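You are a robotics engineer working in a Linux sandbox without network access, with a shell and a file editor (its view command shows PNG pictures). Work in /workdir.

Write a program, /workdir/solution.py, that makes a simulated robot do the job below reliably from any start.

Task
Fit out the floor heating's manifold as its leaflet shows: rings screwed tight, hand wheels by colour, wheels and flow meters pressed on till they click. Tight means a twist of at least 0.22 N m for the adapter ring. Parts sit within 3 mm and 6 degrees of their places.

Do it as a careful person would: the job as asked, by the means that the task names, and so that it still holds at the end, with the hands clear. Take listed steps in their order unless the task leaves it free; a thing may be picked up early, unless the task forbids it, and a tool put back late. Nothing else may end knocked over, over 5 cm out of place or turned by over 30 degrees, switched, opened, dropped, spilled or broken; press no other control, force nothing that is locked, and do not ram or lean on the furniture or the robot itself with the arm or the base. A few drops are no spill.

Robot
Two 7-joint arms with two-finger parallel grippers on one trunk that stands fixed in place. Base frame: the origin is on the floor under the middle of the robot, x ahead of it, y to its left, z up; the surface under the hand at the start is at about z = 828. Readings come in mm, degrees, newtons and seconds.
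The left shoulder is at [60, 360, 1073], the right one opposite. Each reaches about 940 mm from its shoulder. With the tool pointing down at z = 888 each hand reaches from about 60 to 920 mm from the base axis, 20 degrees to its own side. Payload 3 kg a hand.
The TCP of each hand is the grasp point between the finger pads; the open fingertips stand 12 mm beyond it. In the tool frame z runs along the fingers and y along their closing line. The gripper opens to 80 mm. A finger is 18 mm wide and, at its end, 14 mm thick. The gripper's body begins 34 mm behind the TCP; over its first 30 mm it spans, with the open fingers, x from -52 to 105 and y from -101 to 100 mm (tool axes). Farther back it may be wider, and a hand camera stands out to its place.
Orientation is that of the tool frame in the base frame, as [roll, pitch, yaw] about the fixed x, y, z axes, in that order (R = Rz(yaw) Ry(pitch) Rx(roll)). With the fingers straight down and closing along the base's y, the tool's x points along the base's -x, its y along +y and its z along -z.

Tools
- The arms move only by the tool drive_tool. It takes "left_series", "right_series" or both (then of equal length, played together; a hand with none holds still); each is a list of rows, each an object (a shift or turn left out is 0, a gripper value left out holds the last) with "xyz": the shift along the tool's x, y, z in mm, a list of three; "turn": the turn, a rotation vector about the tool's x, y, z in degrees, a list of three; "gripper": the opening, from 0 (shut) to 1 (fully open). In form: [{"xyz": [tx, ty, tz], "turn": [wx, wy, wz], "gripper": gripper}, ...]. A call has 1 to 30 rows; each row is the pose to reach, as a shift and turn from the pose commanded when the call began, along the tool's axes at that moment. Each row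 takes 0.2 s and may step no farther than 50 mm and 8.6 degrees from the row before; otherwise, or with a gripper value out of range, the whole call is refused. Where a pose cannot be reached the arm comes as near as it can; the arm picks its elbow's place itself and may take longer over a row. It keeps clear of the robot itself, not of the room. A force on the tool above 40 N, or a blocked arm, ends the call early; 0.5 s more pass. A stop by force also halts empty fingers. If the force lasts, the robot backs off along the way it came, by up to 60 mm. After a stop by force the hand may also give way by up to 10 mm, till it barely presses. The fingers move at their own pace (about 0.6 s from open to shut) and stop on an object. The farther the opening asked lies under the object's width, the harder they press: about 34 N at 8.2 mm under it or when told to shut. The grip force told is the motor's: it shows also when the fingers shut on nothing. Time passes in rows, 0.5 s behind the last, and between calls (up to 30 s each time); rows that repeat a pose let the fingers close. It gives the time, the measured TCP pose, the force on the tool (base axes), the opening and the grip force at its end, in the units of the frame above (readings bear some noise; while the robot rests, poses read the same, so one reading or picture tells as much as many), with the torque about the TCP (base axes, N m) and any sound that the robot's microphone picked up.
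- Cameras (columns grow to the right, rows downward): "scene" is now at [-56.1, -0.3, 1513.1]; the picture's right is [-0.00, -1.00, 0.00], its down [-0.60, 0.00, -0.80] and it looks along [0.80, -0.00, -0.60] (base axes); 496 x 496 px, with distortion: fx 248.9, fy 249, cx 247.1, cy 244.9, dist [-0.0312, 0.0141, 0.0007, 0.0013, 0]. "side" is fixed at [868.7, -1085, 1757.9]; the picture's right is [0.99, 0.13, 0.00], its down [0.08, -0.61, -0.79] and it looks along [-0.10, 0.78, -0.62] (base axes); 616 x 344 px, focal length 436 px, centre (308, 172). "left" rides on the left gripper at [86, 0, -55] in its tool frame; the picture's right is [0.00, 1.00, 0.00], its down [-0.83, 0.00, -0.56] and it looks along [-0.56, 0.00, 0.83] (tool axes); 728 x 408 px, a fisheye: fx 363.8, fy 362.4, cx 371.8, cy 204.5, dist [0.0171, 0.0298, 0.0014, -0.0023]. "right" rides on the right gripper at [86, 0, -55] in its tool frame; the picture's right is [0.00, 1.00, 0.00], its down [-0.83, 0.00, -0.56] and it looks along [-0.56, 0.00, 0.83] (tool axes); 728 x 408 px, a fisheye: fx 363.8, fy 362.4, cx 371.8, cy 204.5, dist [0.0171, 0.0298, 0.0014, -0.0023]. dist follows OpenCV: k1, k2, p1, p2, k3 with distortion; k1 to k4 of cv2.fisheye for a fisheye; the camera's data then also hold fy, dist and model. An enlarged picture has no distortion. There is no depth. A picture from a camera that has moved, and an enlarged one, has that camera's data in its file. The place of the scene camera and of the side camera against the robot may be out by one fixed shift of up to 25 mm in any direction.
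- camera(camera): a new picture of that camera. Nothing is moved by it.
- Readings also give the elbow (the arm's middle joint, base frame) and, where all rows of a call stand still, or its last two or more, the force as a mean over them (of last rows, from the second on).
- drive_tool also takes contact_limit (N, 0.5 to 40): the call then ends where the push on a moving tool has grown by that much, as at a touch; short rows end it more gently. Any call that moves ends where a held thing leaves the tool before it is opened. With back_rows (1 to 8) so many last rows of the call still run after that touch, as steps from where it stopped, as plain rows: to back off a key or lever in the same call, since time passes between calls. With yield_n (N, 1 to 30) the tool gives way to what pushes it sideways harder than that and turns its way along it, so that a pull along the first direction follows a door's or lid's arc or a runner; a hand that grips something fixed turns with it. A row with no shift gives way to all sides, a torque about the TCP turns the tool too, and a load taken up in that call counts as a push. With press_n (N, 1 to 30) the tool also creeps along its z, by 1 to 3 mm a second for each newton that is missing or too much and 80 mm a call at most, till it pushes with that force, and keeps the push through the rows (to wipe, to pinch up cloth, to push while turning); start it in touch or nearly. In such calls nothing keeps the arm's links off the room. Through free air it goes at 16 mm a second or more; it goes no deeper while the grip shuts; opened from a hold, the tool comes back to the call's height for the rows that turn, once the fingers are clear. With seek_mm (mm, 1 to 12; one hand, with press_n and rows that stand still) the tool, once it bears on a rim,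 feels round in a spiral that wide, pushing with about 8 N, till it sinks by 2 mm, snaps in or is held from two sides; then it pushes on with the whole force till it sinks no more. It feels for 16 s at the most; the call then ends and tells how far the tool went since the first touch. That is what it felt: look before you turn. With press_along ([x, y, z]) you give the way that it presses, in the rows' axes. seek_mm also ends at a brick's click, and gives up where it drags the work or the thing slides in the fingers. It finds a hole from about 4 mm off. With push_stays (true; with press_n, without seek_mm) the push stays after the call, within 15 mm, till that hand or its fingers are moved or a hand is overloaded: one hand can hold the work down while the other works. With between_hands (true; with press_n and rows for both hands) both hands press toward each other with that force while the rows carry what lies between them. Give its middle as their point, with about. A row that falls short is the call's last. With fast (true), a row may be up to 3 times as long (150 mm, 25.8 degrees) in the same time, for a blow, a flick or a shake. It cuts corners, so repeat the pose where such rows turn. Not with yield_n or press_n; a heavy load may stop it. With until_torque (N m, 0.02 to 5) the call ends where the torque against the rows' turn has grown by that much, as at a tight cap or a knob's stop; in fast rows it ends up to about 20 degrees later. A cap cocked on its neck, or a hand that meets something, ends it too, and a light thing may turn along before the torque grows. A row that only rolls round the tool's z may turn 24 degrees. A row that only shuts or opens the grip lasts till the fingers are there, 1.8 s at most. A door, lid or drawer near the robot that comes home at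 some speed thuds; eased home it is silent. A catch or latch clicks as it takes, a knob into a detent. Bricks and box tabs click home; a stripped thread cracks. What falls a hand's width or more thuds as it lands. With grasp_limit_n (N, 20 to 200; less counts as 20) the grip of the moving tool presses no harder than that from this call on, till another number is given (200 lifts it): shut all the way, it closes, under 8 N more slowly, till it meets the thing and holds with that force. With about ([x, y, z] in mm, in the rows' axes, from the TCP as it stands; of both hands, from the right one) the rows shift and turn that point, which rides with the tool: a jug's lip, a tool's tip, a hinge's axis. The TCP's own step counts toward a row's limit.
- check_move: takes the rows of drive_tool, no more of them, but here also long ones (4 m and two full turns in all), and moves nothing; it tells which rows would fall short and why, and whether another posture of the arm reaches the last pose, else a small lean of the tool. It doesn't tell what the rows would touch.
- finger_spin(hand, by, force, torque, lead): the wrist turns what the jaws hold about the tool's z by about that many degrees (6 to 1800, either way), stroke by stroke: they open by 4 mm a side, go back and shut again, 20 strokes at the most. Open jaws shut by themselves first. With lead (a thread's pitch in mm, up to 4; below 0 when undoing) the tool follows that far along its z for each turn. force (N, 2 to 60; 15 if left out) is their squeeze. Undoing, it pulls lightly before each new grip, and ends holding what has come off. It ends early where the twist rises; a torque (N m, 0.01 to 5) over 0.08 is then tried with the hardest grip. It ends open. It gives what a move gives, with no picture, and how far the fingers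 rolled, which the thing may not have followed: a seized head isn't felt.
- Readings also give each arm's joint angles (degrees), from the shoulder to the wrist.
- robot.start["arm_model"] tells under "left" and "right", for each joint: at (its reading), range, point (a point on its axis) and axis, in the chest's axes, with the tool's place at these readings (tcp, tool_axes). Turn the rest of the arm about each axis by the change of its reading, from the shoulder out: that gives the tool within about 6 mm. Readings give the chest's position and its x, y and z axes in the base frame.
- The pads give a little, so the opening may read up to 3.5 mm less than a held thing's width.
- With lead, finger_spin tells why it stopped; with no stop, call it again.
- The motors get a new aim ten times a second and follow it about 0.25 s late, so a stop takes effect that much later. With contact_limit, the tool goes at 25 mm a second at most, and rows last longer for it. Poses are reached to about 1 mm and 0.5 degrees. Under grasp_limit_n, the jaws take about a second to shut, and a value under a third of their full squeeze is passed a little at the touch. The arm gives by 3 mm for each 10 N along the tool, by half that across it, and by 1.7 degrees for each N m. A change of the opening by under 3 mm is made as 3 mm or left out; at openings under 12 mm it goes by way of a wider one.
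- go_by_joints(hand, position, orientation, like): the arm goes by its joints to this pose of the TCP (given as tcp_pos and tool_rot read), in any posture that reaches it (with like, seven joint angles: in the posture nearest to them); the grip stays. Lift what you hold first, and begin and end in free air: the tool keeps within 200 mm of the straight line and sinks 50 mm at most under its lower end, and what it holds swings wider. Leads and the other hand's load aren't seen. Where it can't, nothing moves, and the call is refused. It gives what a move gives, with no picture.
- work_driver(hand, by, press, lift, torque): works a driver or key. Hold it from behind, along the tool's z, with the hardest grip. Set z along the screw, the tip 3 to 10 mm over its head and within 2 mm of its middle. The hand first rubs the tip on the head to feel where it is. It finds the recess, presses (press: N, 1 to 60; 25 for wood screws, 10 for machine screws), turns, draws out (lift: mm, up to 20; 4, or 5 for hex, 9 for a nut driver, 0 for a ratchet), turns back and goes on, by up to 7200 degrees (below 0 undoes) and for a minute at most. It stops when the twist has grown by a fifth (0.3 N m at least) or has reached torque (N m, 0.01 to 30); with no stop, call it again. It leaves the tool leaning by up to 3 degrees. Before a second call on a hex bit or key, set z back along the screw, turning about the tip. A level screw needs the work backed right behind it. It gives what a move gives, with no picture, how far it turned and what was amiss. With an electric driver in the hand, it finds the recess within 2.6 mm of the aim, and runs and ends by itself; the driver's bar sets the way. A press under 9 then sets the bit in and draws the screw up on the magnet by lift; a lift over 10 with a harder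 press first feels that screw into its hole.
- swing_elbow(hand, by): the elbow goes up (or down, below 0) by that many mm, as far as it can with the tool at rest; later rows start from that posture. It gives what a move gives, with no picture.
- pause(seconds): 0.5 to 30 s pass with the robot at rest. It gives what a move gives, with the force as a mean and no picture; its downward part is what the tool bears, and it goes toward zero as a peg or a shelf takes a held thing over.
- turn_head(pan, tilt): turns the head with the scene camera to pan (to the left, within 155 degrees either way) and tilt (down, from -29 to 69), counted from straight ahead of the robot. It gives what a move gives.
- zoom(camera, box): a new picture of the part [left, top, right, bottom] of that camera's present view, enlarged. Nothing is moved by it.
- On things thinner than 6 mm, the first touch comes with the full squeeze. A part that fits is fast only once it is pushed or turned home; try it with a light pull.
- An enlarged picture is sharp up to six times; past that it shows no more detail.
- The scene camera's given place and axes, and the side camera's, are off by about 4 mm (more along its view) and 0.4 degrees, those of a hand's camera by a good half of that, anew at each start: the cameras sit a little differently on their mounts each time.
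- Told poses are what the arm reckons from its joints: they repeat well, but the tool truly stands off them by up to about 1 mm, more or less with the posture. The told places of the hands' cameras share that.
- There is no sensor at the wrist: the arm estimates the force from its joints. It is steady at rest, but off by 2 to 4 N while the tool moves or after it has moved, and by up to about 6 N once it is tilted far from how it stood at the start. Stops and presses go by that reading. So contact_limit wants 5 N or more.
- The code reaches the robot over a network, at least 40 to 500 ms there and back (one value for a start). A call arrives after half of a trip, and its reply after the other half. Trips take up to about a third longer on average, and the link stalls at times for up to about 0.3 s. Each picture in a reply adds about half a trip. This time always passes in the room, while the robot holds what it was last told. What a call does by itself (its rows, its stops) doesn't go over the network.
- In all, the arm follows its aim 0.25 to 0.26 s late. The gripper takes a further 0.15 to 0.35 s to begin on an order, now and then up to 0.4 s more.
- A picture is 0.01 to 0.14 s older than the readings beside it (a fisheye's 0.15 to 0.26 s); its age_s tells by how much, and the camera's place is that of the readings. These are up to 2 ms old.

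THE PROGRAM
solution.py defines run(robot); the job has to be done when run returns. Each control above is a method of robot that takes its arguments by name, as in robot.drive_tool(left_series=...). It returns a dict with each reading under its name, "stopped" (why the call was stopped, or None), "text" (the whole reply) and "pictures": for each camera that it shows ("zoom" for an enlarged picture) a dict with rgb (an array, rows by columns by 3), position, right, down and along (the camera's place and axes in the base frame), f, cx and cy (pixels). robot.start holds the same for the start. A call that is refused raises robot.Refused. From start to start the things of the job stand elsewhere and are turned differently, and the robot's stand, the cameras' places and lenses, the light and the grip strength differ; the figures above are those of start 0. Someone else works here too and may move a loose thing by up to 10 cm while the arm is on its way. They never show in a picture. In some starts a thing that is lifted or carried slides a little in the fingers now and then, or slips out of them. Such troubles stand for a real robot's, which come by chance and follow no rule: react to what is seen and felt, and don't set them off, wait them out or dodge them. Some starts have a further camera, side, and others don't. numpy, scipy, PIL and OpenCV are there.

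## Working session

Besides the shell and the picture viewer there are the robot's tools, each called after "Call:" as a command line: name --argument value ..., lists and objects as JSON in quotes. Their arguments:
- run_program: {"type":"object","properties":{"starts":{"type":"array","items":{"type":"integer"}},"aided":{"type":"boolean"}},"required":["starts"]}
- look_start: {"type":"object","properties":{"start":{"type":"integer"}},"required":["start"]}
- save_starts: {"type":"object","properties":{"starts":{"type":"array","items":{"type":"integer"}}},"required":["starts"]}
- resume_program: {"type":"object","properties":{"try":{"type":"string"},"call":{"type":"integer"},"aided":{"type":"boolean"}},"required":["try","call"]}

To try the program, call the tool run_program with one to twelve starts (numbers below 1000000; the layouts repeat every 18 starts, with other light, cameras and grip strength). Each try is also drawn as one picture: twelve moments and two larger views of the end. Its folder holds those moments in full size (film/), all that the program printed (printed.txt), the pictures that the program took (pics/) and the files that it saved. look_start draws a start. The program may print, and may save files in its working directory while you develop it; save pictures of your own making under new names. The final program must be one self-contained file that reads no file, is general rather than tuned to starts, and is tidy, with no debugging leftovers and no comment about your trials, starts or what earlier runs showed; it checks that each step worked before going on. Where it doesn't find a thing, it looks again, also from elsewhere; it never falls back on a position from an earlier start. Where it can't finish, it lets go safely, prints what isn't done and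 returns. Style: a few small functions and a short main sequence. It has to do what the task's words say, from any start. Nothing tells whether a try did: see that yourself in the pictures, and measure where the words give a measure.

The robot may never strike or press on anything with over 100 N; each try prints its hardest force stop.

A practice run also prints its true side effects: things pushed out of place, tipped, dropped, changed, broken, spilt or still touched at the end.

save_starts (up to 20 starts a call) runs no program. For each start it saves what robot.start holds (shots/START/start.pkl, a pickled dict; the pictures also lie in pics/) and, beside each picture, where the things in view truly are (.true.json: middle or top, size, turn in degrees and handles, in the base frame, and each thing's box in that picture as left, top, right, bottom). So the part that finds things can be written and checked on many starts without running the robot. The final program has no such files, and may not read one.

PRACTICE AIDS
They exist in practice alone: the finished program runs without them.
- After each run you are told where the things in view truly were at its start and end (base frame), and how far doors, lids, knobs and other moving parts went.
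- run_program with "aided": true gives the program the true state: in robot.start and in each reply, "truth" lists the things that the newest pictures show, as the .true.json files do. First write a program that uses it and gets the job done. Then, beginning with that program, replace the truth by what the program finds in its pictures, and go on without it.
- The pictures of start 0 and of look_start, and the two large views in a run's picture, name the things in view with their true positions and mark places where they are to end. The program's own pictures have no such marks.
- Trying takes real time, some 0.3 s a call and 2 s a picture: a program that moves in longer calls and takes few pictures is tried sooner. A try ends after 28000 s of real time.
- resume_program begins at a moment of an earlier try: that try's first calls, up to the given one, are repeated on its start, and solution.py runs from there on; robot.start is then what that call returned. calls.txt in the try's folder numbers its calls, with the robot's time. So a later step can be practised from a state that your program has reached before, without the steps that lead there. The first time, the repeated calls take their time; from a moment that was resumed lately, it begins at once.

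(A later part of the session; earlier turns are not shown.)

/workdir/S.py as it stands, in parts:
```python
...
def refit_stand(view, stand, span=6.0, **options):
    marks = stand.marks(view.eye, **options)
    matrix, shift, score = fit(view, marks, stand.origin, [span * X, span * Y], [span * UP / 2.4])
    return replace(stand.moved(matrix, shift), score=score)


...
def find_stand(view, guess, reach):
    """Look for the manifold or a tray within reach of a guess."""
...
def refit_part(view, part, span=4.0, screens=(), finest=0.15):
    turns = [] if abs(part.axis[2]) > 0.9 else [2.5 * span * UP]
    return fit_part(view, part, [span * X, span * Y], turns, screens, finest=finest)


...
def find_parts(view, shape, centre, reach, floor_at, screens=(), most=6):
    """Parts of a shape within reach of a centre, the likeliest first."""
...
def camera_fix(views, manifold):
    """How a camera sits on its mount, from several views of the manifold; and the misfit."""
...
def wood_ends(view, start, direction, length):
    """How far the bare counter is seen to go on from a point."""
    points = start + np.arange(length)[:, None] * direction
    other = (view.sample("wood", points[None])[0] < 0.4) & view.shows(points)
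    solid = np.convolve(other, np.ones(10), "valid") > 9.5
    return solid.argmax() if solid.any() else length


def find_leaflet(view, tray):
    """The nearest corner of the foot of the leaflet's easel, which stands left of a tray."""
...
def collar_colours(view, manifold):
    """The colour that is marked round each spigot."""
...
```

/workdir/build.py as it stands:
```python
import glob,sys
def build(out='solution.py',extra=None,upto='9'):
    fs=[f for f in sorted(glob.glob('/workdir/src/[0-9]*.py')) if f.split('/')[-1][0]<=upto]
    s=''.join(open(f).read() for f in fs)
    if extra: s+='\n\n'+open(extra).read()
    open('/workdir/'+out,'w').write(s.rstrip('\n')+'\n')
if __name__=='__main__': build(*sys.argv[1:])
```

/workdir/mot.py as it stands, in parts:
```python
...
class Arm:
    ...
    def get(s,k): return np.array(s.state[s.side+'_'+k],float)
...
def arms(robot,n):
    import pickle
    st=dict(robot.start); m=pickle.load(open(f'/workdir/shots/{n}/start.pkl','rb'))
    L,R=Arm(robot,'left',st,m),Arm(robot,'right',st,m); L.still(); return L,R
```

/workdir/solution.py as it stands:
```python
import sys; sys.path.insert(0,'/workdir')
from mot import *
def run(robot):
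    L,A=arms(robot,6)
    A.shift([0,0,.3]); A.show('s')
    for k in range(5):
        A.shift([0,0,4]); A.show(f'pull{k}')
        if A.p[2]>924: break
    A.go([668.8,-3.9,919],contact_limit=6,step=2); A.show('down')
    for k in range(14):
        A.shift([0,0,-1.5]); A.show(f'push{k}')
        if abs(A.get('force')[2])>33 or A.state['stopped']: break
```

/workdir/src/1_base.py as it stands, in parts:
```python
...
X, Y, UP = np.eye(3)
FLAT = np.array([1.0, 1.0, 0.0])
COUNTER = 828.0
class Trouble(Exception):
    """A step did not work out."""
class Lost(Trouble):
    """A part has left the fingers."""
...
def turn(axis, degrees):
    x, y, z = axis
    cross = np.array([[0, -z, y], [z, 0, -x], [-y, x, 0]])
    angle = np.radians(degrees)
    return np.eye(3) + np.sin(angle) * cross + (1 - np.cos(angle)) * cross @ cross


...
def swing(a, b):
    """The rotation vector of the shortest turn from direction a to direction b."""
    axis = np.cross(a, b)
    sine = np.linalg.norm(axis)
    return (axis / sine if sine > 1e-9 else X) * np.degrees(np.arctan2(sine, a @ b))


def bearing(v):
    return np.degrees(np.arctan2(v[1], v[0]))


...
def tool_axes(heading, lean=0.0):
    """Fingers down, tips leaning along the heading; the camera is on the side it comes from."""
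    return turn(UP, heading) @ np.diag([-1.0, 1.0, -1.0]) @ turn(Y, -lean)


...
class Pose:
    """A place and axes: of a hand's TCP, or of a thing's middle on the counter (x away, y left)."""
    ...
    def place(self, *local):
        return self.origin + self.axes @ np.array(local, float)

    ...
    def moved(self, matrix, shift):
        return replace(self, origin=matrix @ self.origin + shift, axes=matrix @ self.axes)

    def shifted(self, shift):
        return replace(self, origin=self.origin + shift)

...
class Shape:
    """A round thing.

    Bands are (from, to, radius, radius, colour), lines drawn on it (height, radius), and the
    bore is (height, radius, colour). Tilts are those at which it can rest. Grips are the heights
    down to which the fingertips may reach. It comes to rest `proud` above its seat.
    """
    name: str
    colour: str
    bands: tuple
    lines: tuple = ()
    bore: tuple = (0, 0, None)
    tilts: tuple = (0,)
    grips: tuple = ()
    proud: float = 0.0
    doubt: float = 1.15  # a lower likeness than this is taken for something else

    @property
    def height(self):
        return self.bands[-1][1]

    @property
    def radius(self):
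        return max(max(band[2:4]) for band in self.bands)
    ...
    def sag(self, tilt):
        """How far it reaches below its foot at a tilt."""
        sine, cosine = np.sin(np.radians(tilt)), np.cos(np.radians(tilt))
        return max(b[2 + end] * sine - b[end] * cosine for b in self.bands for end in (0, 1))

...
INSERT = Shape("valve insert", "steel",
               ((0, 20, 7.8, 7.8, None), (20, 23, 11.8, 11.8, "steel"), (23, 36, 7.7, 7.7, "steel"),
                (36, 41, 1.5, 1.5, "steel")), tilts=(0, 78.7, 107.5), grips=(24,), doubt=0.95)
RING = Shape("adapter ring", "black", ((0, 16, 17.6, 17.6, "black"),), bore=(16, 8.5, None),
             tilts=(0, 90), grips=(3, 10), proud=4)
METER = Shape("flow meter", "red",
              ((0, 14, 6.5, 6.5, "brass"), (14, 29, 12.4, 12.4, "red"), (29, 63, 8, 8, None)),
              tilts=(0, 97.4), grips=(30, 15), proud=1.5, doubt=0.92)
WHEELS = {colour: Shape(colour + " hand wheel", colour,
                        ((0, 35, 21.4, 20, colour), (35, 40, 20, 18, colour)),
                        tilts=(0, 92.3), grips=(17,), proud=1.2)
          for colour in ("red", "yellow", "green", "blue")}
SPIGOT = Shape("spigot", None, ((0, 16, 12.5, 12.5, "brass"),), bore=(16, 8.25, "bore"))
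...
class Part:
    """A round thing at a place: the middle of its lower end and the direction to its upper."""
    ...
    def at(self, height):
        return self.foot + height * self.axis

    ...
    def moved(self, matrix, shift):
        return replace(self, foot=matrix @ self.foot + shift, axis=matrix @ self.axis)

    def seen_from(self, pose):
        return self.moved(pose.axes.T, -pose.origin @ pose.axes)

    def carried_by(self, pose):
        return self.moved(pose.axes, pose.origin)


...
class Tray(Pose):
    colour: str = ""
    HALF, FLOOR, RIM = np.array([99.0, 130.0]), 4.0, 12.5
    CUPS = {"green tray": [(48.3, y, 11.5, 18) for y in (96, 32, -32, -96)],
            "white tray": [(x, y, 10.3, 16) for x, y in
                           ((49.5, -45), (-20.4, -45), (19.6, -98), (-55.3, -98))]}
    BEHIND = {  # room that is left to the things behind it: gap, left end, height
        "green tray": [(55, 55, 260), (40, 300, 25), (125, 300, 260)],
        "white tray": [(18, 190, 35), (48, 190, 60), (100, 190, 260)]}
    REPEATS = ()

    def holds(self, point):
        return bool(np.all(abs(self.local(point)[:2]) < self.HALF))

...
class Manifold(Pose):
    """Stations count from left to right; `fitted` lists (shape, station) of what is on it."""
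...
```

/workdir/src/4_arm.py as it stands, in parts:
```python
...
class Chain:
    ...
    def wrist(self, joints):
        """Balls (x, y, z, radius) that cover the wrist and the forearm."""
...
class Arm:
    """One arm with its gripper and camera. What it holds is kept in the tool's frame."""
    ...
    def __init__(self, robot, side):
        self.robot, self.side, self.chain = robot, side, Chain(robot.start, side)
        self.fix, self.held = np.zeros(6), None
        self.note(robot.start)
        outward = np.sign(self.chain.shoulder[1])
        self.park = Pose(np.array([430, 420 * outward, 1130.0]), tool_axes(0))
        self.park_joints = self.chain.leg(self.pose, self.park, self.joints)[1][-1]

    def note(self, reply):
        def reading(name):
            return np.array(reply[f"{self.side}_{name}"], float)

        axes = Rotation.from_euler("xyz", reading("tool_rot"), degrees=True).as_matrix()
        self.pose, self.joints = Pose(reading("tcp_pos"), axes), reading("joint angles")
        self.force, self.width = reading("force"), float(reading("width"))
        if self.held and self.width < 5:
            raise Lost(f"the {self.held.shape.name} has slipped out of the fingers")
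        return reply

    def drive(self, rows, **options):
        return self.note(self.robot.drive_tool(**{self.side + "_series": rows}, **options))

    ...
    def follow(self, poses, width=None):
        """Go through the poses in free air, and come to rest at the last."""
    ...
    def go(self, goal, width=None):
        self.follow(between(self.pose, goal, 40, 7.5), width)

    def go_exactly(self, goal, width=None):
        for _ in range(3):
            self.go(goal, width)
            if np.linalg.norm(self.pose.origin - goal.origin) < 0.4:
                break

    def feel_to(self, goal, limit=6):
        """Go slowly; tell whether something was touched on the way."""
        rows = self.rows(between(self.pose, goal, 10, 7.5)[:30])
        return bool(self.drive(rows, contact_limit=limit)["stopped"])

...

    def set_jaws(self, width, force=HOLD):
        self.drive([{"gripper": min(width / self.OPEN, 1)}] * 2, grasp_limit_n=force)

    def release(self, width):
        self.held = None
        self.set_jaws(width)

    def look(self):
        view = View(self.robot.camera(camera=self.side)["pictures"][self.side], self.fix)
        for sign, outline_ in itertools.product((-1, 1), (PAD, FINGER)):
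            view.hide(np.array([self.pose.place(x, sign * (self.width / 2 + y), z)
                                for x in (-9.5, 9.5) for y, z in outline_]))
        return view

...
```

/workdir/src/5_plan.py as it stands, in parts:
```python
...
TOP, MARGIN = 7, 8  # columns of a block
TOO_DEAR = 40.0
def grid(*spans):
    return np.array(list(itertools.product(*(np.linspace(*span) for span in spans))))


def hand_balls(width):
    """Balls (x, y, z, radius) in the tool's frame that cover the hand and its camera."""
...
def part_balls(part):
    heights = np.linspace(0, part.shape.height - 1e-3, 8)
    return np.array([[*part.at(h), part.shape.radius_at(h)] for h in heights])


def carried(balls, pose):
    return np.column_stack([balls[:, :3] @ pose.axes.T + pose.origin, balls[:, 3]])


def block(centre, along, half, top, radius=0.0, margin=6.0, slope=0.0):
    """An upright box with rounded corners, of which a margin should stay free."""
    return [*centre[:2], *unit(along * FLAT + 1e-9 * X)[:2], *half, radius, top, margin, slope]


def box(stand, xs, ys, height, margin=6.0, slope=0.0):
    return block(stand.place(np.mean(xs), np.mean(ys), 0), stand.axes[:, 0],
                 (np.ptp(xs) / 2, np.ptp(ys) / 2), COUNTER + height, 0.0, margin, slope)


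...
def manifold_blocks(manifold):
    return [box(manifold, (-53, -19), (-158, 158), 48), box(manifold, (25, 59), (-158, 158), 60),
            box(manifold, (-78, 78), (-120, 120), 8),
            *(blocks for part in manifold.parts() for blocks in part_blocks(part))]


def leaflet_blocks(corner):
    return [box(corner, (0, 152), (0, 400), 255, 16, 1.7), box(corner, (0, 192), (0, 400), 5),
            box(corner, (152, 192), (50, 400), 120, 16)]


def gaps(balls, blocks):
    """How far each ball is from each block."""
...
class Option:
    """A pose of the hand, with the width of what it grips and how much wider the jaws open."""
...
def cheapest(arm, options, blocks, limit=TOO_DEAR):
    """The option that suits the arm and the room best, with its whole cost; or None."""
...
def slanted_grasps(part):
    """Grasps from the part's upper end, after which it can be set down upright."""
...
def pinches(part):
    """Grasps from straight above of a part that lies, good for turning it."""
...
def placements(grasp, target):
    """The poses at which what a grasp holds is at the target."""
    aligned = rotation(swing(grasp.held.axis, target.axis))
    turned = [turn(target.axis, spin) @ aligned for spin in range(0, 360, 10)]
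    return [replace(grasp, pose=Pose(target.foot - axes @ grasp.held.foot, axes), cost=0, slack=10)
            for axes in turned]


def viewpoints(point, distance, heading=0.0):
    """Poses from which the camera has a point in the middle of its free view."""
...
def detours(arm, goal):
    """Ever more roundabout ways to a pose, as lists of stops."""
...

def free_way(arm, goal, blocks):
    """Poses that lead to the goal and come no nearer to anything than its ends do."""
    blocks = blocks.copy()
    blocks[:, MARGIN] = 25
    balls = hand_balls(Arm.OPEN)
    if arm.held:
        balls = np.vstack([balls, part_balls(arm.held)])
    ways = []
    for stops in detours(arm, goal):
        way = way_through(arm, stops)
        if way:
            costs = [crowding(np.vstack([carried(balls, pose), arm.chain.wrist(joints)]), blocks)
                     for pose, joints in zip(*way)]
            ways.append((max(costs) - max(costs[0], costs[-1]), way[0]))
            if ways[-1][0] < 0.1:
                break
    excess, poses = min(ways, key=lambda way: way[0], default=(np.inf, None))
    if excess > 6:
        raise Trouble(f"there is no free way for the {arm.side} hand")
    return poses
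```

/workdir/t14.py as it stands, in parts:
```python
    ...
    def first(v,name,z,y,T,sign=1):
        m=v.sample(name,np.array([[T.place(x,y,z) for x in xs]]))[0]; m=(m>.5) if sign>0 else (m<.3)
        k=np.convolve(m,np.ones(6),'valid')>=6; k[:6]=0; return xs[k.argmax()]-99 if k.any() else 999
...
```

View /workdir/pics/z.png

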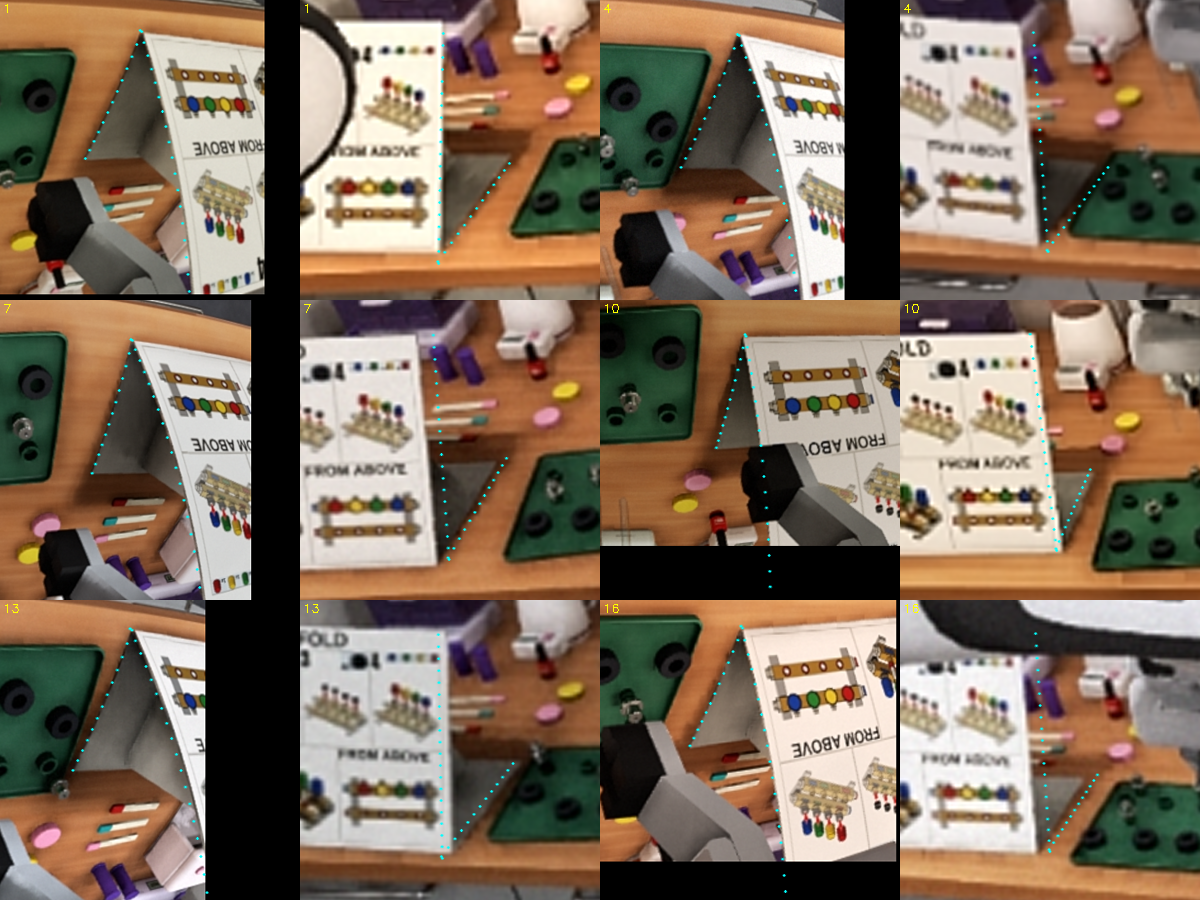

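```bash
cd /workdir
python3 - <<'E'
s=open('/workdir/src/5_plan.py').read()
old=s[s.index('def free_way'):]
s=s.replace(old,'''def free_way(arm, goal, blocks):
    """Poses that lead to the goal and keep off each block, or no nearer to it than its ends."""
    balls = hand_balls(arm.width)
    if arm.held:
        balls = np.vstack([balls, part_balls(arm.held)])
    best, least = None, 0.7
    for way in filter(None, (way_through(arm, stops) for stops in detours(arm, goal))):
        room = np.array([gaps(np.vstack([carried(balls, pose), arm.chain.wrist(joints)]), blocks).min(0)
                         for pose, joints in zip(*way)])
        wanted = np.minimum(room[[0, -1]].min(0), 25)
        lack = np.max((wanted - room.min(0)) / np.maximum(wanted, 5))
        if lack < least:
            best, least = way[0], lack
        if lack < 0.1:
            break
    if best is None:
        raise Trouble(f"there is no free way for the {arm.side} hand")
    return best
''')
open('/workdir/src/5_plan.py','w').write(s)
s=open('/workdir/src/4_arm.py').read()
s=s.replace("self.fix, self.held = np.zeros(6), None","self.fix, self.held, self.clicked = np.zeros(6), None, False")
s=s.replace('''        if self.held and self.width < 5:
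            raise Lost(f"the {self.held.shape.name} has slipped out of the fingers")
''','''        self.clicked |= "snap" in reply["text"]
        if self.held and self.width < 5:
            name, self.held = self.held.shape.name, None
            raise Lost(f"the {name} has slipped out of the fingers")
''')
s=s.replace('''    def set_jaws(''','''    def spin(self, **options):
        return self.note(self.robot.finger_spin(hand=self.side, **options))

    def set_jaws(''')
open('/workdir/src/4_arm.py','w').write(s)
E
cat > src/6_job.py <<'E'


# --------------------------------------------------------------------------------- the room

class Bench:
    """What is known of the things on the counter, and how the hands get about among them."""
    NEAR, FAR = 135.0, 225.0  # distances from which the manifold and a tray are looked at

    def __init__(self, robot):
        self.left, self.right = self.arms = Arm(robot, "left"), Arm(robot, "right")
        self.fixtures = [block(0 * X, X, (3000, 3000), COUNTER, margin=2)]
        self.manifold, self.trays, self.loose = None, {}, {arm: [] for arm in self.arms}
        self.supplies = {self.left: (INSERT, RING), self.right: (*WHEELS.values(), METER)}
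        self.edge = np.inf

    def blocks(self):
        blocks = self.fixtures + (manifold_blocks(self.manifold) if self.manifold else [])
        blocks += sum(map(tray_blocks, self.trays.values()), [])
        return np.array(blocks + sum(map(part_blocks, sum(self.loose.values(), [])), []))

    def floor_at(self, point):
        return COUNTER + Tray.FLOOR * any(tray.holds(point) for tray in self.trays.values())

    def choose(self, arm, options, purpose):
        option = cheapest(arm, options, self.blocks())
        if option is None:
            raise Trouble(f"the {arm.side} hand finds no room to {purpose}")
        return option

    def park(self, arm):
        if np.linalg.norm(arm.pose.origin - arm.park.origin) > 10:
            arm.follow(free_way(arm, arm.park, self.blocks()))

    def travel(self, arm, goal, width=None):
        self.park(self.right if arm is self.left else self.left)
        arm.follow(free_way(arm, goal, self.blocks()), width)

    def view(self, arm, point, distance, heading=0.0):
        pose = self.choose(arm, viewpoints(point, distance, heading), "look").pose
        self.travel(arm, pose, None if arm.held else Arm.OPEN)
        return arm.look()

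    def search(self, arm, guess):
        """Find the manifold or a tray, looking from other places if need be."""
        for shift in (0 * X, 130 * Y, -130 * Y, -110 * X, 110 * X):
            view = self.view(arm, guess.origin + shift + 20 * UP, self.FAR)
            stand = find_stand(view, guess.shifted(shift), (150, 150))
            if stand.score > 1.1:
                return stand
        raise Trouble(f"the {getattr(guess, 'colour', 'manifold')} is nowhere to be seen")

    def view_manifold(self, arm, heading=0.0, station=None):
        """Look at the manifold from nearby, and note where it is now."""
        across = 0 if station is None else 0.6 * Manifold.ACROSS[station]
        for again in (0, 1, 2):
            view = self.view(arm, self.manifold.place(0, across, 70), self.NEAR + 20 * again, heading)
            seen = refit_stand(view, self.manifold, 8)
            if seen.score > 1.0:
                self.manifold = refit_stand(view, seen, 2)
                return view
            self.manifold = self.search(arm, self.manifold)
        raise Trouble("the manifold cannot be made out")

    def view_tray(self, arm):
        for _ in range(3):
            view = self.view(arm, self.trays[arm].origin, self.FAR)
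            seen = refit_stand(view, self.trays[arm], 9)
            if seen.score > 1.1:
                self.trays[arm] = seen
                return view
            self.trays[arm] = self.search(arm, self.trays[arm])
        raise Trouble(f"the {self.trays[arm].colour} cannot be made out")

    def calibrate(self, arm):
        """Learn how the hand's camera sits, from three sides of the manifold."""
        for sides in ((55, -55), (35, -35), (70, -20)):
            views = [self.view_manifold(arm)]
            views += [self.view(arm, self.manifold.place(0, 0, 70), self.NEAR, side) for side in sides]
            fix, misfit = camera_fix(views, self.manifold)
            if misfit < 0.45:
                arm.fix = fix
                self.manifold = refit_stand(views[0], self.manifold)
                return views
        raise Trouble(f"the {arm.side} camera's views do not agree")

    def get_bearings(self):
        for arm in self.arms:
            arm.go(arm.park)
        self.manifold = self.search(self.left, Manifold(np.array([720, 0, COUNTER]), np.eye(3)))
        self.fixtures.append(box(self.manifold, (135, 500), (-200, 200), 260, 12))
        for arm, colour, y in ((self.right, "white tray", -325), (self.left, "green tray", 320)):
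            views = self.calibrate(arm)
            self.edge = min(self.edge, *(wood_ends(view, self.manifold.place(-85, y, 0), -X, 120)
                                         for view in views for y in (-105, 105)))
            self.colours = collar_colours(views[0], self.manifold)
            guess = Tray(self.manifold.origin + [-20, y, 0], np.eye(3), colour=colour)
            self.trays[arm] = self.search(arm, guess)
        self.fixtures += leaflet_blocks(find_leaflet(self.view_tray(self.left), self.trays[self.left]))

    def missing(self, shape):
        wanted = 1 if shape in WHEELS.values() else 4
        return wanted - sum(fitted is shape for fitted, _ in self.manifold.fitted)

    def note_parts(self, arm, view, centre, reach):
        """Add the loose parts that a picture shows to those that are known."""
        known, cups = self.loose[arm], self.trays[arm].cups()
        for shape in filter(self.missing, self.supplies[arm]):
            for part in find_parts(view, shape, centre, reach, self.floor_at, cups, self.missing(shape) + 2):
                if (part.score > shape.doubt
                        and sum(other.shape is shape for other in known) < self.missing(shape)
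                        and all(np.linalg.norm(other.middle - part.middle) > 13 for other in known)):
                    known.append(part)

    def survey(self, arm, shape):
        """The loose parts of a shape: in their tray, or else anywhere about it."""
        view = self.view_tray(arm)
        self.loose[arm] = []
        self.note_parts(arm, view, self.trays[arm].origin, (112, 140))
        inward = -np.sign(arm.chain.shoulder[1]) * Y
        for shift, heading in ((-50 * X, 25), (170 * inward, 0), (-130 * inward, 0), (80 * X, -25),
                               (330 * inward - 50 * X, 0), (0 * X, None)):
            found = [part for part in self.loose[arm] if part.shape is shape]
            if found or heading is None:
                return found
            centre = self.trays[arm].origin + shift
            self.note_parts(arm, self.view(arm, centre, self.FAR, heading), centre, (130, 170))


# --------------------------------------------------------------------------------- the work

class Fitter(Bench):
    HOVER = 65.0

    def grasps_for(self, arm, parts, station):
        """Grasps with which a part can also be brought to its seat, the cost of that included."""
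        blocks, seatings, grasps = self.blocks(), {}, []
        for grasp in sum(map(slanted_grasps, parts), []):
            key = tuple(np.round([*grasp.held.axis * 20, *grasp.held.foot / 4]))
            if key not in seatings:
                seat = self.manifold.seat(grasp.held.shape, station)
                seatings[key] = cheapest(arm, placements(grasp, seat), blocks)
            if seatings[key]:
                grasps.append(replace(grasp, cost=grasp.cost + seatings[key].cost))
        return grasps

    def fetch(self, arm, shape, station):
        """Pick up a part for a station; one that lies awkwardly is first laid down anew."""
        for _ in range(3):
            parts = self.survey(arm, shape)
            if not parts:
                raise Trouble(f"no {shape.name} is to be found")
            grasp = cheapest(arm, self.grasps_for(arm, parts, station), self.blocks())
            lying = sum((pinches(part) for part in parts if part.tilt > 30), [])
            pinch = cheapest(arm, lying, self.blocks(), grasp.cost - 12 if grasp else TOO_DEAR)
            if not (grasp or pinch):
                break
            self.pick(arm, pinch or grasp)
            if not pinch:
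                return
            self.lay_down(arm)
        raise Trouble(f"no {shape.name} can be taken hold of")

    def pick(self, arm, grasp):
        planned = grasp.held.carried_by(grasp.pose)
        part = min(self.loose[arm], key=lambda part: np.linalg.norm(part.middle - planned.middle))
        screens = [other for other in self.loose[arm] if other is not part] + self.trays[arm].cups()
        self.travel(arm, grasp.pose.shifted(self.HOVER * UP), Arm.OPEN)
        seen = refit_part(arm.look(), part, 4, screens)
        if seen.score < 0.7 * part.shape.doubt:
            raise Trouble(f"the {part.shape.name} is no longer where it was")
        matrix = turn(UP, bearing(seen.axis) - bearing(part.axis))
        pose = grasp.pose.moved(matrix, seen.foot - matrix @ part.foot)
        arm.go_exactly(pose.shifted(45 * UP), grasp.opening)
        if arm.feel_to(pose):
            raise Trouble(f"something is in the way of the fingers at the {part.shape.name}")
        arm.go_exactly(pose)
        again = refit_part(arm.look(), seen, 4, screens)
        arm.set_jaws(0)
        if abs(arm.width + 0.7 - grasp.span) > 3:
            arm.release(grasp.opening)
            raise Trouble(f"the fingers have not got the {part.shape.name}")
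        arm.held, arm.grasp = grasp.held, grasp
        self.loose[arm].remove(part)
        arm.go(pose.shifted(self.HOVER * UP))

    def check_load(self, arm, view):
        """See how the part sits in the fingers now."""
        x, y, z = arm.pose.axes.T
        seen = fit_part(view, arm.load, [6 * x, 6 * z], [12 * y], stiffness=0.3)
        arm.held = seen.seen_from(arm.pose)
        arm.grasp = replace(arm.grasp, held=arm.held)

    def spots(self, arm):
        """Ways in which the held part could rest in its tray, those with most room first."""
        shape, tray, spots = arm.held.shape, self.trays[arm], []
        blocks = self.blocks()
        blocks = blocks[blocks[:, TOP] > COUNTER + Tray.FLOOR + 2]
        tilt = 0 if arm.held.axis[2] < -0.55 else shape.tilts[1]
        for x, y, turned in grid((-50, 50, 5), (-90, 90, 7), (-30, 30, 3) if tilt else (0, 0, 1)):
            point = tray.place(x, y, Tray.FLOOR)
            axis = turn(UP, bearing(arm.chain.shoulder - point) + turned) @ turn(Y, tilt) @ UP
            part = Part(shape, point - shape.height / 2 * axis * FLAT + shape.sag(tilt) * UP, axis)
            spots.append(replace(part, score=gaps(part_balls(part), blocks).min()))
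        return sorted(spots, key=lambda part: -part.score)[:20]

    def lay_down(self, arm):
        """Put the held part into its tray where it is easy to take again."""
        self.check_load(arm, self.view(arm, self.trays[arm].origin, self.NEAR + 30))
        blocks, options = self.blocks(), []
        for spot in self.spots(arm):
            later = cheapest(arm, slanted_grasps(spot), blocks)
            dear = later.cost if later else TOO_DEAR / 2
            options += [replace(option, cost=dear) for option in placements(arm.grasp, spot)]
        option = self.choose(arm, options, f"lay the {arm.held.shape.name} down")
        self.travel(arm, option.pose.shifted(self.HOVER * UP))
        arm.go(option.pose.shifted(15 * UP))
        arm.feel_to(option.pose.shifted(-2 * UP), 5)
        self.let_go(arm)

    def let_go(self, arm):
        arm.shift(0.5 * UP)
        arm.release(arm.grasp.opening)
        arm.go(arm.pose.shifted(self.HOVER * UP))

    def put_in(self, arm, station):
        """Lower the held part into its seat, feeling for the opening if it meets the rim."""
        shape = arm.held.shape

        def seating():
            seat = self.manifold.seat(shape, station)
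            rest = replace(seat, foot=seat.at(shape.proud))
            return self.choose(arm, placements(arm.grasp, rest), f"fit the {shape.name}").pose

        heading = np.clip(bearing(-seating().axes[:, 0]), -45, 45)
        self.check_load(arm, self.view_manifold(arm, heading, station))
        pose, arm.clicked = seating(), False
        self.travel(arm, pose.shifted(self.HOVER * UP))
        arm.go_exactly(pose.shifted((shape.depth + 7) * UP))
        touched = arm.feel_to(pose.shifted(-7 * UP))
        if touched and arm.pose.origin[2] - pose.origin[2] > shape.depth / 2:
            down = -arm.pose.axes[2]
            arm.drive([{"xyz": [0, 0, 0]}] * 2, press_n=10, seek_mm=4, press_along=down.tolist())
        if not touched or arm.pose.origin[2] - pose.origin[2] > shape.depth / 2:
            raise Trouble(f"the {shape.name} does not find its seat")

    def press_home(self, arm):
        pushed, resting_force = 0.0, arm.force[2]
        while not arm.clicked and pushed < 30 and arm.force[2] < 35:
            if arm.shift(-2.5 * UP)["stopped"]:
                pushed = 0
                break
            pushed += 2.5
        arm.shift((pushed + 1) * UP)
        if not arm.clicked:
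            raise Trouble(f"the {arm.held.shape.name} does not click")

    def confirm(self, arm, shape, station):
        before = self.manifold.fitted
        self.manifold.fitted += ((shape, station),)
        view = self.view_manifold(arm, 0, station)
        parts = self.manifold.parts()
        seen = fit_part(view, replace(parts[-1], foot=parts[-1].at(4 * (shape is RING))), [3 * X, 3 * Y],
                        screens=[p for p in parts[:-1] if np.linalg.norm((p.foot - parts[-1].foot) * FLAT) > 20])
        if seen.score < 0.7 * shape.doubt or np.linalg.norm((seen.foot - parts[-1].foot) * FLAT) > 3:
            self.manifold.fitted = before
            raise Trouble(f"the {shape.name} is not seen in its place")

    def recover(self, arm):
        """Get the hand clear of whatever it is at."""
        if arm.pose.origin[2] < 985:
            arm.go(arm.pose.shifted(min(self.HOVER, 990 - arm.pose.origin[2]) * UP))

    def fit(self, shape, station):
        arm = self.left if shape in self.supplies[self.left] else self.right
        for tries_left in reversed(range(6)):
            try:
                if not arm.held:
                    self.fetch(arm, shape, station)
                self.put_in(arm, station)
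                if shape.clicks:
                    self.press_home(arm)
                self.let_go(arm)
                return self.confirm(arm, shape, station)
            except Trouble:
                self.recover(arm)
                if not tries_left:
                    raise

    def either_arm(self, options, purpose):
        best = [(cheapest(arm, options, self.blocks()), arm) for arm in self.arms]
        best = [(option.cost, arm.side, option, arm) for option, arm in best if option]
        if not best:
            raise Trouble(f"no hand finds room to {purpose}")
        return min(best)[2:]

    def screw_tight(self, station):
        def grips():
            point = self.manifold.seat(RING, station).at(RING.proud + 15)
            return [Option(Pose(point, tool_axes(heading)), 0, 35, 10) for heading in (-20, 0, 20)]

        _, arm = self.either_arm(grips(), "screw the ring")
        self.view_manifold(arm, 0, station)
        option = self.choose(arm, grips(), "screw the ring")
        self.travel(arm, option.pose.shifted(45 * UP), option.opening)
        arm.go_exactly(option.pose.shifted(25 * UP))
        if arm.feel_to(option.pose):
            raise Trouble("something is in the way of the fingers at the ring")
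        arm.go_exactly(option.pose)
        reply = arm.spin(by=1500, force=20, torque=0.3, lead=1.5)
        arm.set_jaws(0, 30)
        arm.drive([{"turn": [0, 0, angle]} for angle in (*range(5, 41, 5), 40, 40)])
        arm.release(option.opening + 5)
        arm.go(arm.pose.shifted(self.HOVER * UP))

    def slide_manifold(self, distance):
        """Push the manifold away by its front bar, or (below 0) draw it near by it."""
        way = np.sign(distance)

        def hooks():
            x = Manifold.FRONT - way * 38
            heading = bearing(self.manifold.axes[:, 0])
            return [Option(Pose(self.manifold.place(x, 0, z), tool_axes(heading, lean)), (z - 40) / 4, Arm.OPEN)
                    for z in (40, 44, 48) for lean in (0, 7, 14)]

        _, arm = self.either_arm(hooks(), "move the manifold")
        self.view_manifold(arm)
        pose = self.choose(arm, hooks(), "move the manifold").pose
        self.travel(arm, pose.shifted(self.HOVER * UP), Arm.OPEN)
        if arm.feel_to(pose):
            raise Trouble("something is in the way of the fingers at the manifold")
        along = way * self.manifold.axes[:, 0]
        arm.shift((abs(distance) + 16) * along)
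        arm.shift(-14 * along)
        self.manifold = self.manifold.shifted(abs(distance) * along)
        arm.go(arm.pose.shifted(self.HOVER * UP))
        self.view_manifold(arm)

    def excess_reach(self):
        """How much too far away the back row is for upright screwing and for both arms."""
        far = np.array([[np.linalg.norm((self.manifold.seat(SPIGOT, station).foot - arm.chain.shoulder) * FLAT)
                         for arm in self.arms] for station in range(4)])
        return max(far.min(1).max() - 785, far.max() - 885) / 0.82


def run(robot):
    job = Fitter(robot)
    job.get_bearings()
    home = job.manifold.origin
    if job.excess_reach() > 0:
        job.slide_manifold(-min(job.excess_reach() + 8, job.edge + 15))
    for shape in (INSERT, RING):
        for station in (3, 2, 1, 0):
            job.fit(shape, station)
    for station in range(4):
        job.screw_tight(station)
    for station, colour in enumerate(job.colours):
        job.fit(WHEELS[colour], station)
    if (home - job.manifold.origin)[0] > 20:
        job.slide_manifold((home - job.manifold.origin)[0])
    for station in range(4):
        job.fit(METER, station)
    for arm in job.arms:
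        job.park(arm)
E
python3 - <<'E'
s=open('/workdir/src/1_base.py').read()
s=s.replace('''    proud: float = 0.0
''','''    depth: float = 0.0
    proud: float = 0.0
    clicks: bool = False
''')
s=s.replace("It comes to rest `proud` above its seat.","It slides in by `depth`, and then rests `proud`\n    above its seat.")
s=s.replace("grips=(24,),","grips=(24,), depth=20,").replace("grips=(3, 10),","grips=(3, 10), depth=4,").replace("grips=(30, 15),","grips=(30, 15), depth=14, clicks=True,").replace("grips=(17,),","grips=(17,), depth=8, clicks=True,")
open('/workdir/src/1_base.py','w').write(s)
E
cat > log.py <<'E'
# ---- dev logging
import time as _t, re as _re, traceback as _tb
np.set_printoptions(precision=1, suppress=True, linewidth=200)
_LOG = open("log.txt", "w"); _S = dict(n=0, clock=0, depth=0)
def _log(*a): print(f"[{_S['n']:4d} {_S['clock']:4.0f}]" + "  " * _S['depth'], *a, file=_LOG, flush=True)
def _d(x):
    if isinstance(x, Option): return f"<opt {x.cost:.1f} at {x.pose.origin} h{bearing(-x.pose.axes[:,0]):.0f} lean{x.pose.lean:.0f} span{x.span:.0f}+{x.slack:.0f}>"
    if isinstance(x, Part): return f"<{x.shape.name} {x.foot} t{x.tilt:.0f} b{bearing(x.axis):.0f} s{x.score:.2f}>"
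    if isinstance(x, Pose): return f"<{x.origin} y{bearing(x.axes[:,0]):.1f} s{x.score:.2f}>"
    if isinstance(x, Arm): return x.side
    if isinstance(x, Shape): return x.name
    if isinstance(x, View): return "view"
    if isinstance(x, (list, tuple)): return "[" + " ".join(map(_d, x[:6])) + "]"
    if isinstance(x, float): return f"{x:.2f}"
    return str(x)[:60]
def _wrap(cls, name, after=None, before=True):
    f = getattr(cls, name)
    def g(self, *a, **k):
        if before: _log(name, *map(_d, a)); _S['depth'] += 1
        try: r = f(self, *a, **k)
        except Trouble as e:
            if not getattr(e, 'told', 0): e.told = 1; _log("TROUBLE", e); print("TROUBLE", _S['n'], name, str(e)[:150])
            raise
        finally: _S['depth'] -= before
        if after: _log(" =" if before else name, after(self, r, *a))
        return r
    setattr(cls, name, g)
for _n in "fit pick lay_down put_in screw_tight slide_manifold recover".split(): _wrap(Fitter, _n)
_wrap(Fitter, "press_home", lambda s, r, a: f"{a.pose.origin} F{a.force}", False)
_wrap(Fitter, "fetch", None, False); _wrap(Fitter, "confirm", None, False)
_wrap(Bench, "view_manifold", lambda s, r, *a: _d(s.manifold), False)
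_wrap(Bench, "search", lambda s, r, *a: _d(r), False)
_wrap(Bench, "calibrate", lambda s, r, a: f"{a.fix} edge {s.edge}", False)
_wrap(Bench, "survey", lambda s, r, a, sh: " ".join(f"{p.shape.name[:3]}{p.foot[:2].round()}t{p.tilt:.0f}:{p.score:.2f}" for p in s.loose[a]), False)
_wrap(Arm, "feel_to", lambda s, r, g, *a: f"{r} miss {s.pose.origin - g.origin} F{s.force}", False)
_wrap(Arm, "set_jaws", lambda s, r, *a: f"{a} w{s.width} F{s.force}", False)
_fit_part, _refit_part, _choose = fit_part, refit_part, Bench.choose
def fit_part(view, part, *a, **k):
    r = _fit_part(view, part, *a, **k); import sys
    who = sys._getframe(1).f_code.co_name
    if who == "refit_part": who = sys._getframe(2).f_code.co_name
    if who in ("pick", "check_load", "confirm", "check_grip"): _log(f"see/{who} d{r.middle - part.middle} turn {np.linalg.norm(swing(part.axis, r.axis)):.1f} s{r.score:.2f}")
    return r
def _ch(s, arm, o, purpose):
    r = _choose(s, arm, o, purpose)
    if purpose != "look": _log("choose", purpose, _d(r))
    return r
Bench.choose = _ch
class _Robot:
    def __init__(s, r): s._r = r; s.start = r.start
    def __getattr__(s, name):
        def call(**k):
            r = getattr(s._r, name)(**k); _S['n'] += 1; _S['clock'] = r.get('clock', _S['clock'])
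            h = k.get('hand') or ('left' if 'left_series' in k else 'right')
            extra = [l for l in r['text'].split('\n') if not l.startswith(('left_', 'right_', 'chest', 'head pan', 'clock', 'left joints', 'right joints', 'stopped', 'stops so'))]
            odd = r['stopped'] and 'contact_limit' not in k
            if name != 'camera' and (extra or odd or name == 'finger_spin' or (k.get(h + '_series') or [{}])[-1].get('turn') == [0, 0, 40]):
                _log("*", name, r[h + '_tcp_pos'], r[h + '_tool_rot'], 'F', r[h + '_force'], 'M', r[h + '_moment'], 'w', r[h + '_width'], 'g', r[h + '_grip_force'], (r['stopped'] or '')[-130:], extra)
            return r
        return call
_run = run
def run(robot):
    t = _t.time()
    try: _run(_Robot(robot))
    except Exception: _log(_tb.format_exc()); print("CRASH", _tb.format_exc()[-400:])
    print("real", round(_t.time() - t), "cpu", round(_t.process_time()))
E
python3 build.py solution.py log.py && python3 -c "import ast;ast.parse(open('/workdir/solution.py').read())"
```

```text
(no output)
```

Call:
run_program --starts '[0]'

```text
start 0: the program ran to its end; ended at 530 s after 256 calls; force stops 0; side effects: none; picture: runs/019_start0/film.png
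truly, at the start (base frame, mm): heating manifold middle [711.0, -13.0, 868.0], turned -91.0 degrees; valve insert middle [662.0, 281.0, 852.0], turned 93.0 degrees; valve insert middle [724.0, 333.0, 852.0], turned -8.0 degrees; valve insert middle [746.0, 276.0, 852.0], turned 138.0 degrees; valve insert middle [656.0, 356.0, 852.0], turned 167.0 degrees; adapter ring middle [606.0, 396.0, 840.0], turned -87.0 degrees; red hand wheel middle [626.0, -242.0, 852.0], turned 3.0 degrees; flow meter middle [707.0, -403.0, 863.0], turned -98.0 degrees; adapter ring middle [610.0, 332.0, 840.0], turned -87.0 degrees; yellow hand wheel middle [720.0, -340.0, 852.0], turned -98.0 degrees; flow meter middle [727.0, -457.0, 844.0], turned -114.0 degrees; adapter ring middle [613.0, 268.0, 840.0], turned -87.0 degrees; green hand wheel middle [604.0, -333.0, 852.0], turned -81.0 degrees; flow meter middle [659.0, -389.0, 844.0], turned 113.0 degrees; adapter ring middle [641.0, 211.0, 840.0], turned -2.0 degrees; blue hand wheel middle [731.0, -267.0, 852.0], turned -98.0 degrees
truly, at the end (base frame, mm): heating manifold middle [710.0, -14.0, 868.0], turned -91.0 degrees; valve insert middle [752.0, 16.0, 908.0], turned 73.0 degrees; valve insert middle [750.0, -108.0, 908.0], turned -40.0 degrees; valve insert middle [751.0, -46.0, 908.0], turned 117.0 degrees; valve insert middle [754.0, 78.0, 908.0], turned 121.0 degrees; adapter ring middle [754.0, 78.0, 908.0], turned -180.0 degrees; red hand wheel middle [626.0, -242.0, 852.0], turned 3.0 degrees; flow meter middle [707.0, -403.0, 863.0], turned -98.0 degrees; adapter ring middle [750.0, -108.0, 912.0], turned -108.0 degrees; yellow hand wheel middle [720.0, -340.0, 852.0], turned -98.0 degrees; flow meter middle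 [727.0, -457.0, 844.0], turned -114.0 degrees; adapter ring middle [751.0, -46.0, 912.0], turned -103.0 degrees; green hand wheel middle [604.0, -333.0, 852.0], turned -81.0 degrees; flow meter middle [659.0, -389.0, 844.0], turned 113.0 degrees; adapter ring middle [753.0, 16.0, 908.0], turned 75.0 degrees; blue hand wheel middle [731.0, -267.0, 852.0], turned -98.0 degrees
TROUBLE 256 screw_tight the right hand did not get there: None
CRASH .shifted(self.HOVER * UP))
    ~~~~~~^^^^^^^^^^^^^^^^^^^^^^^^^^^^^^^^^^^
  File "solution.py", line 739, in go
    self.follow(between(self.pose, goal, 40, 7.5), width)
    ~~~~~~~~~~~^^^^^^^^^^^^^^^^^^^^^^^^^^^^^^^^^^^^^^^^^^
  File "solution.py", line 736, in follow
    raise Trouble(f"the {self.side} hand did not get there: {stopped}")
<run_path>.Trouble: the right hand did not get there: None

real 720 cpu 27
```

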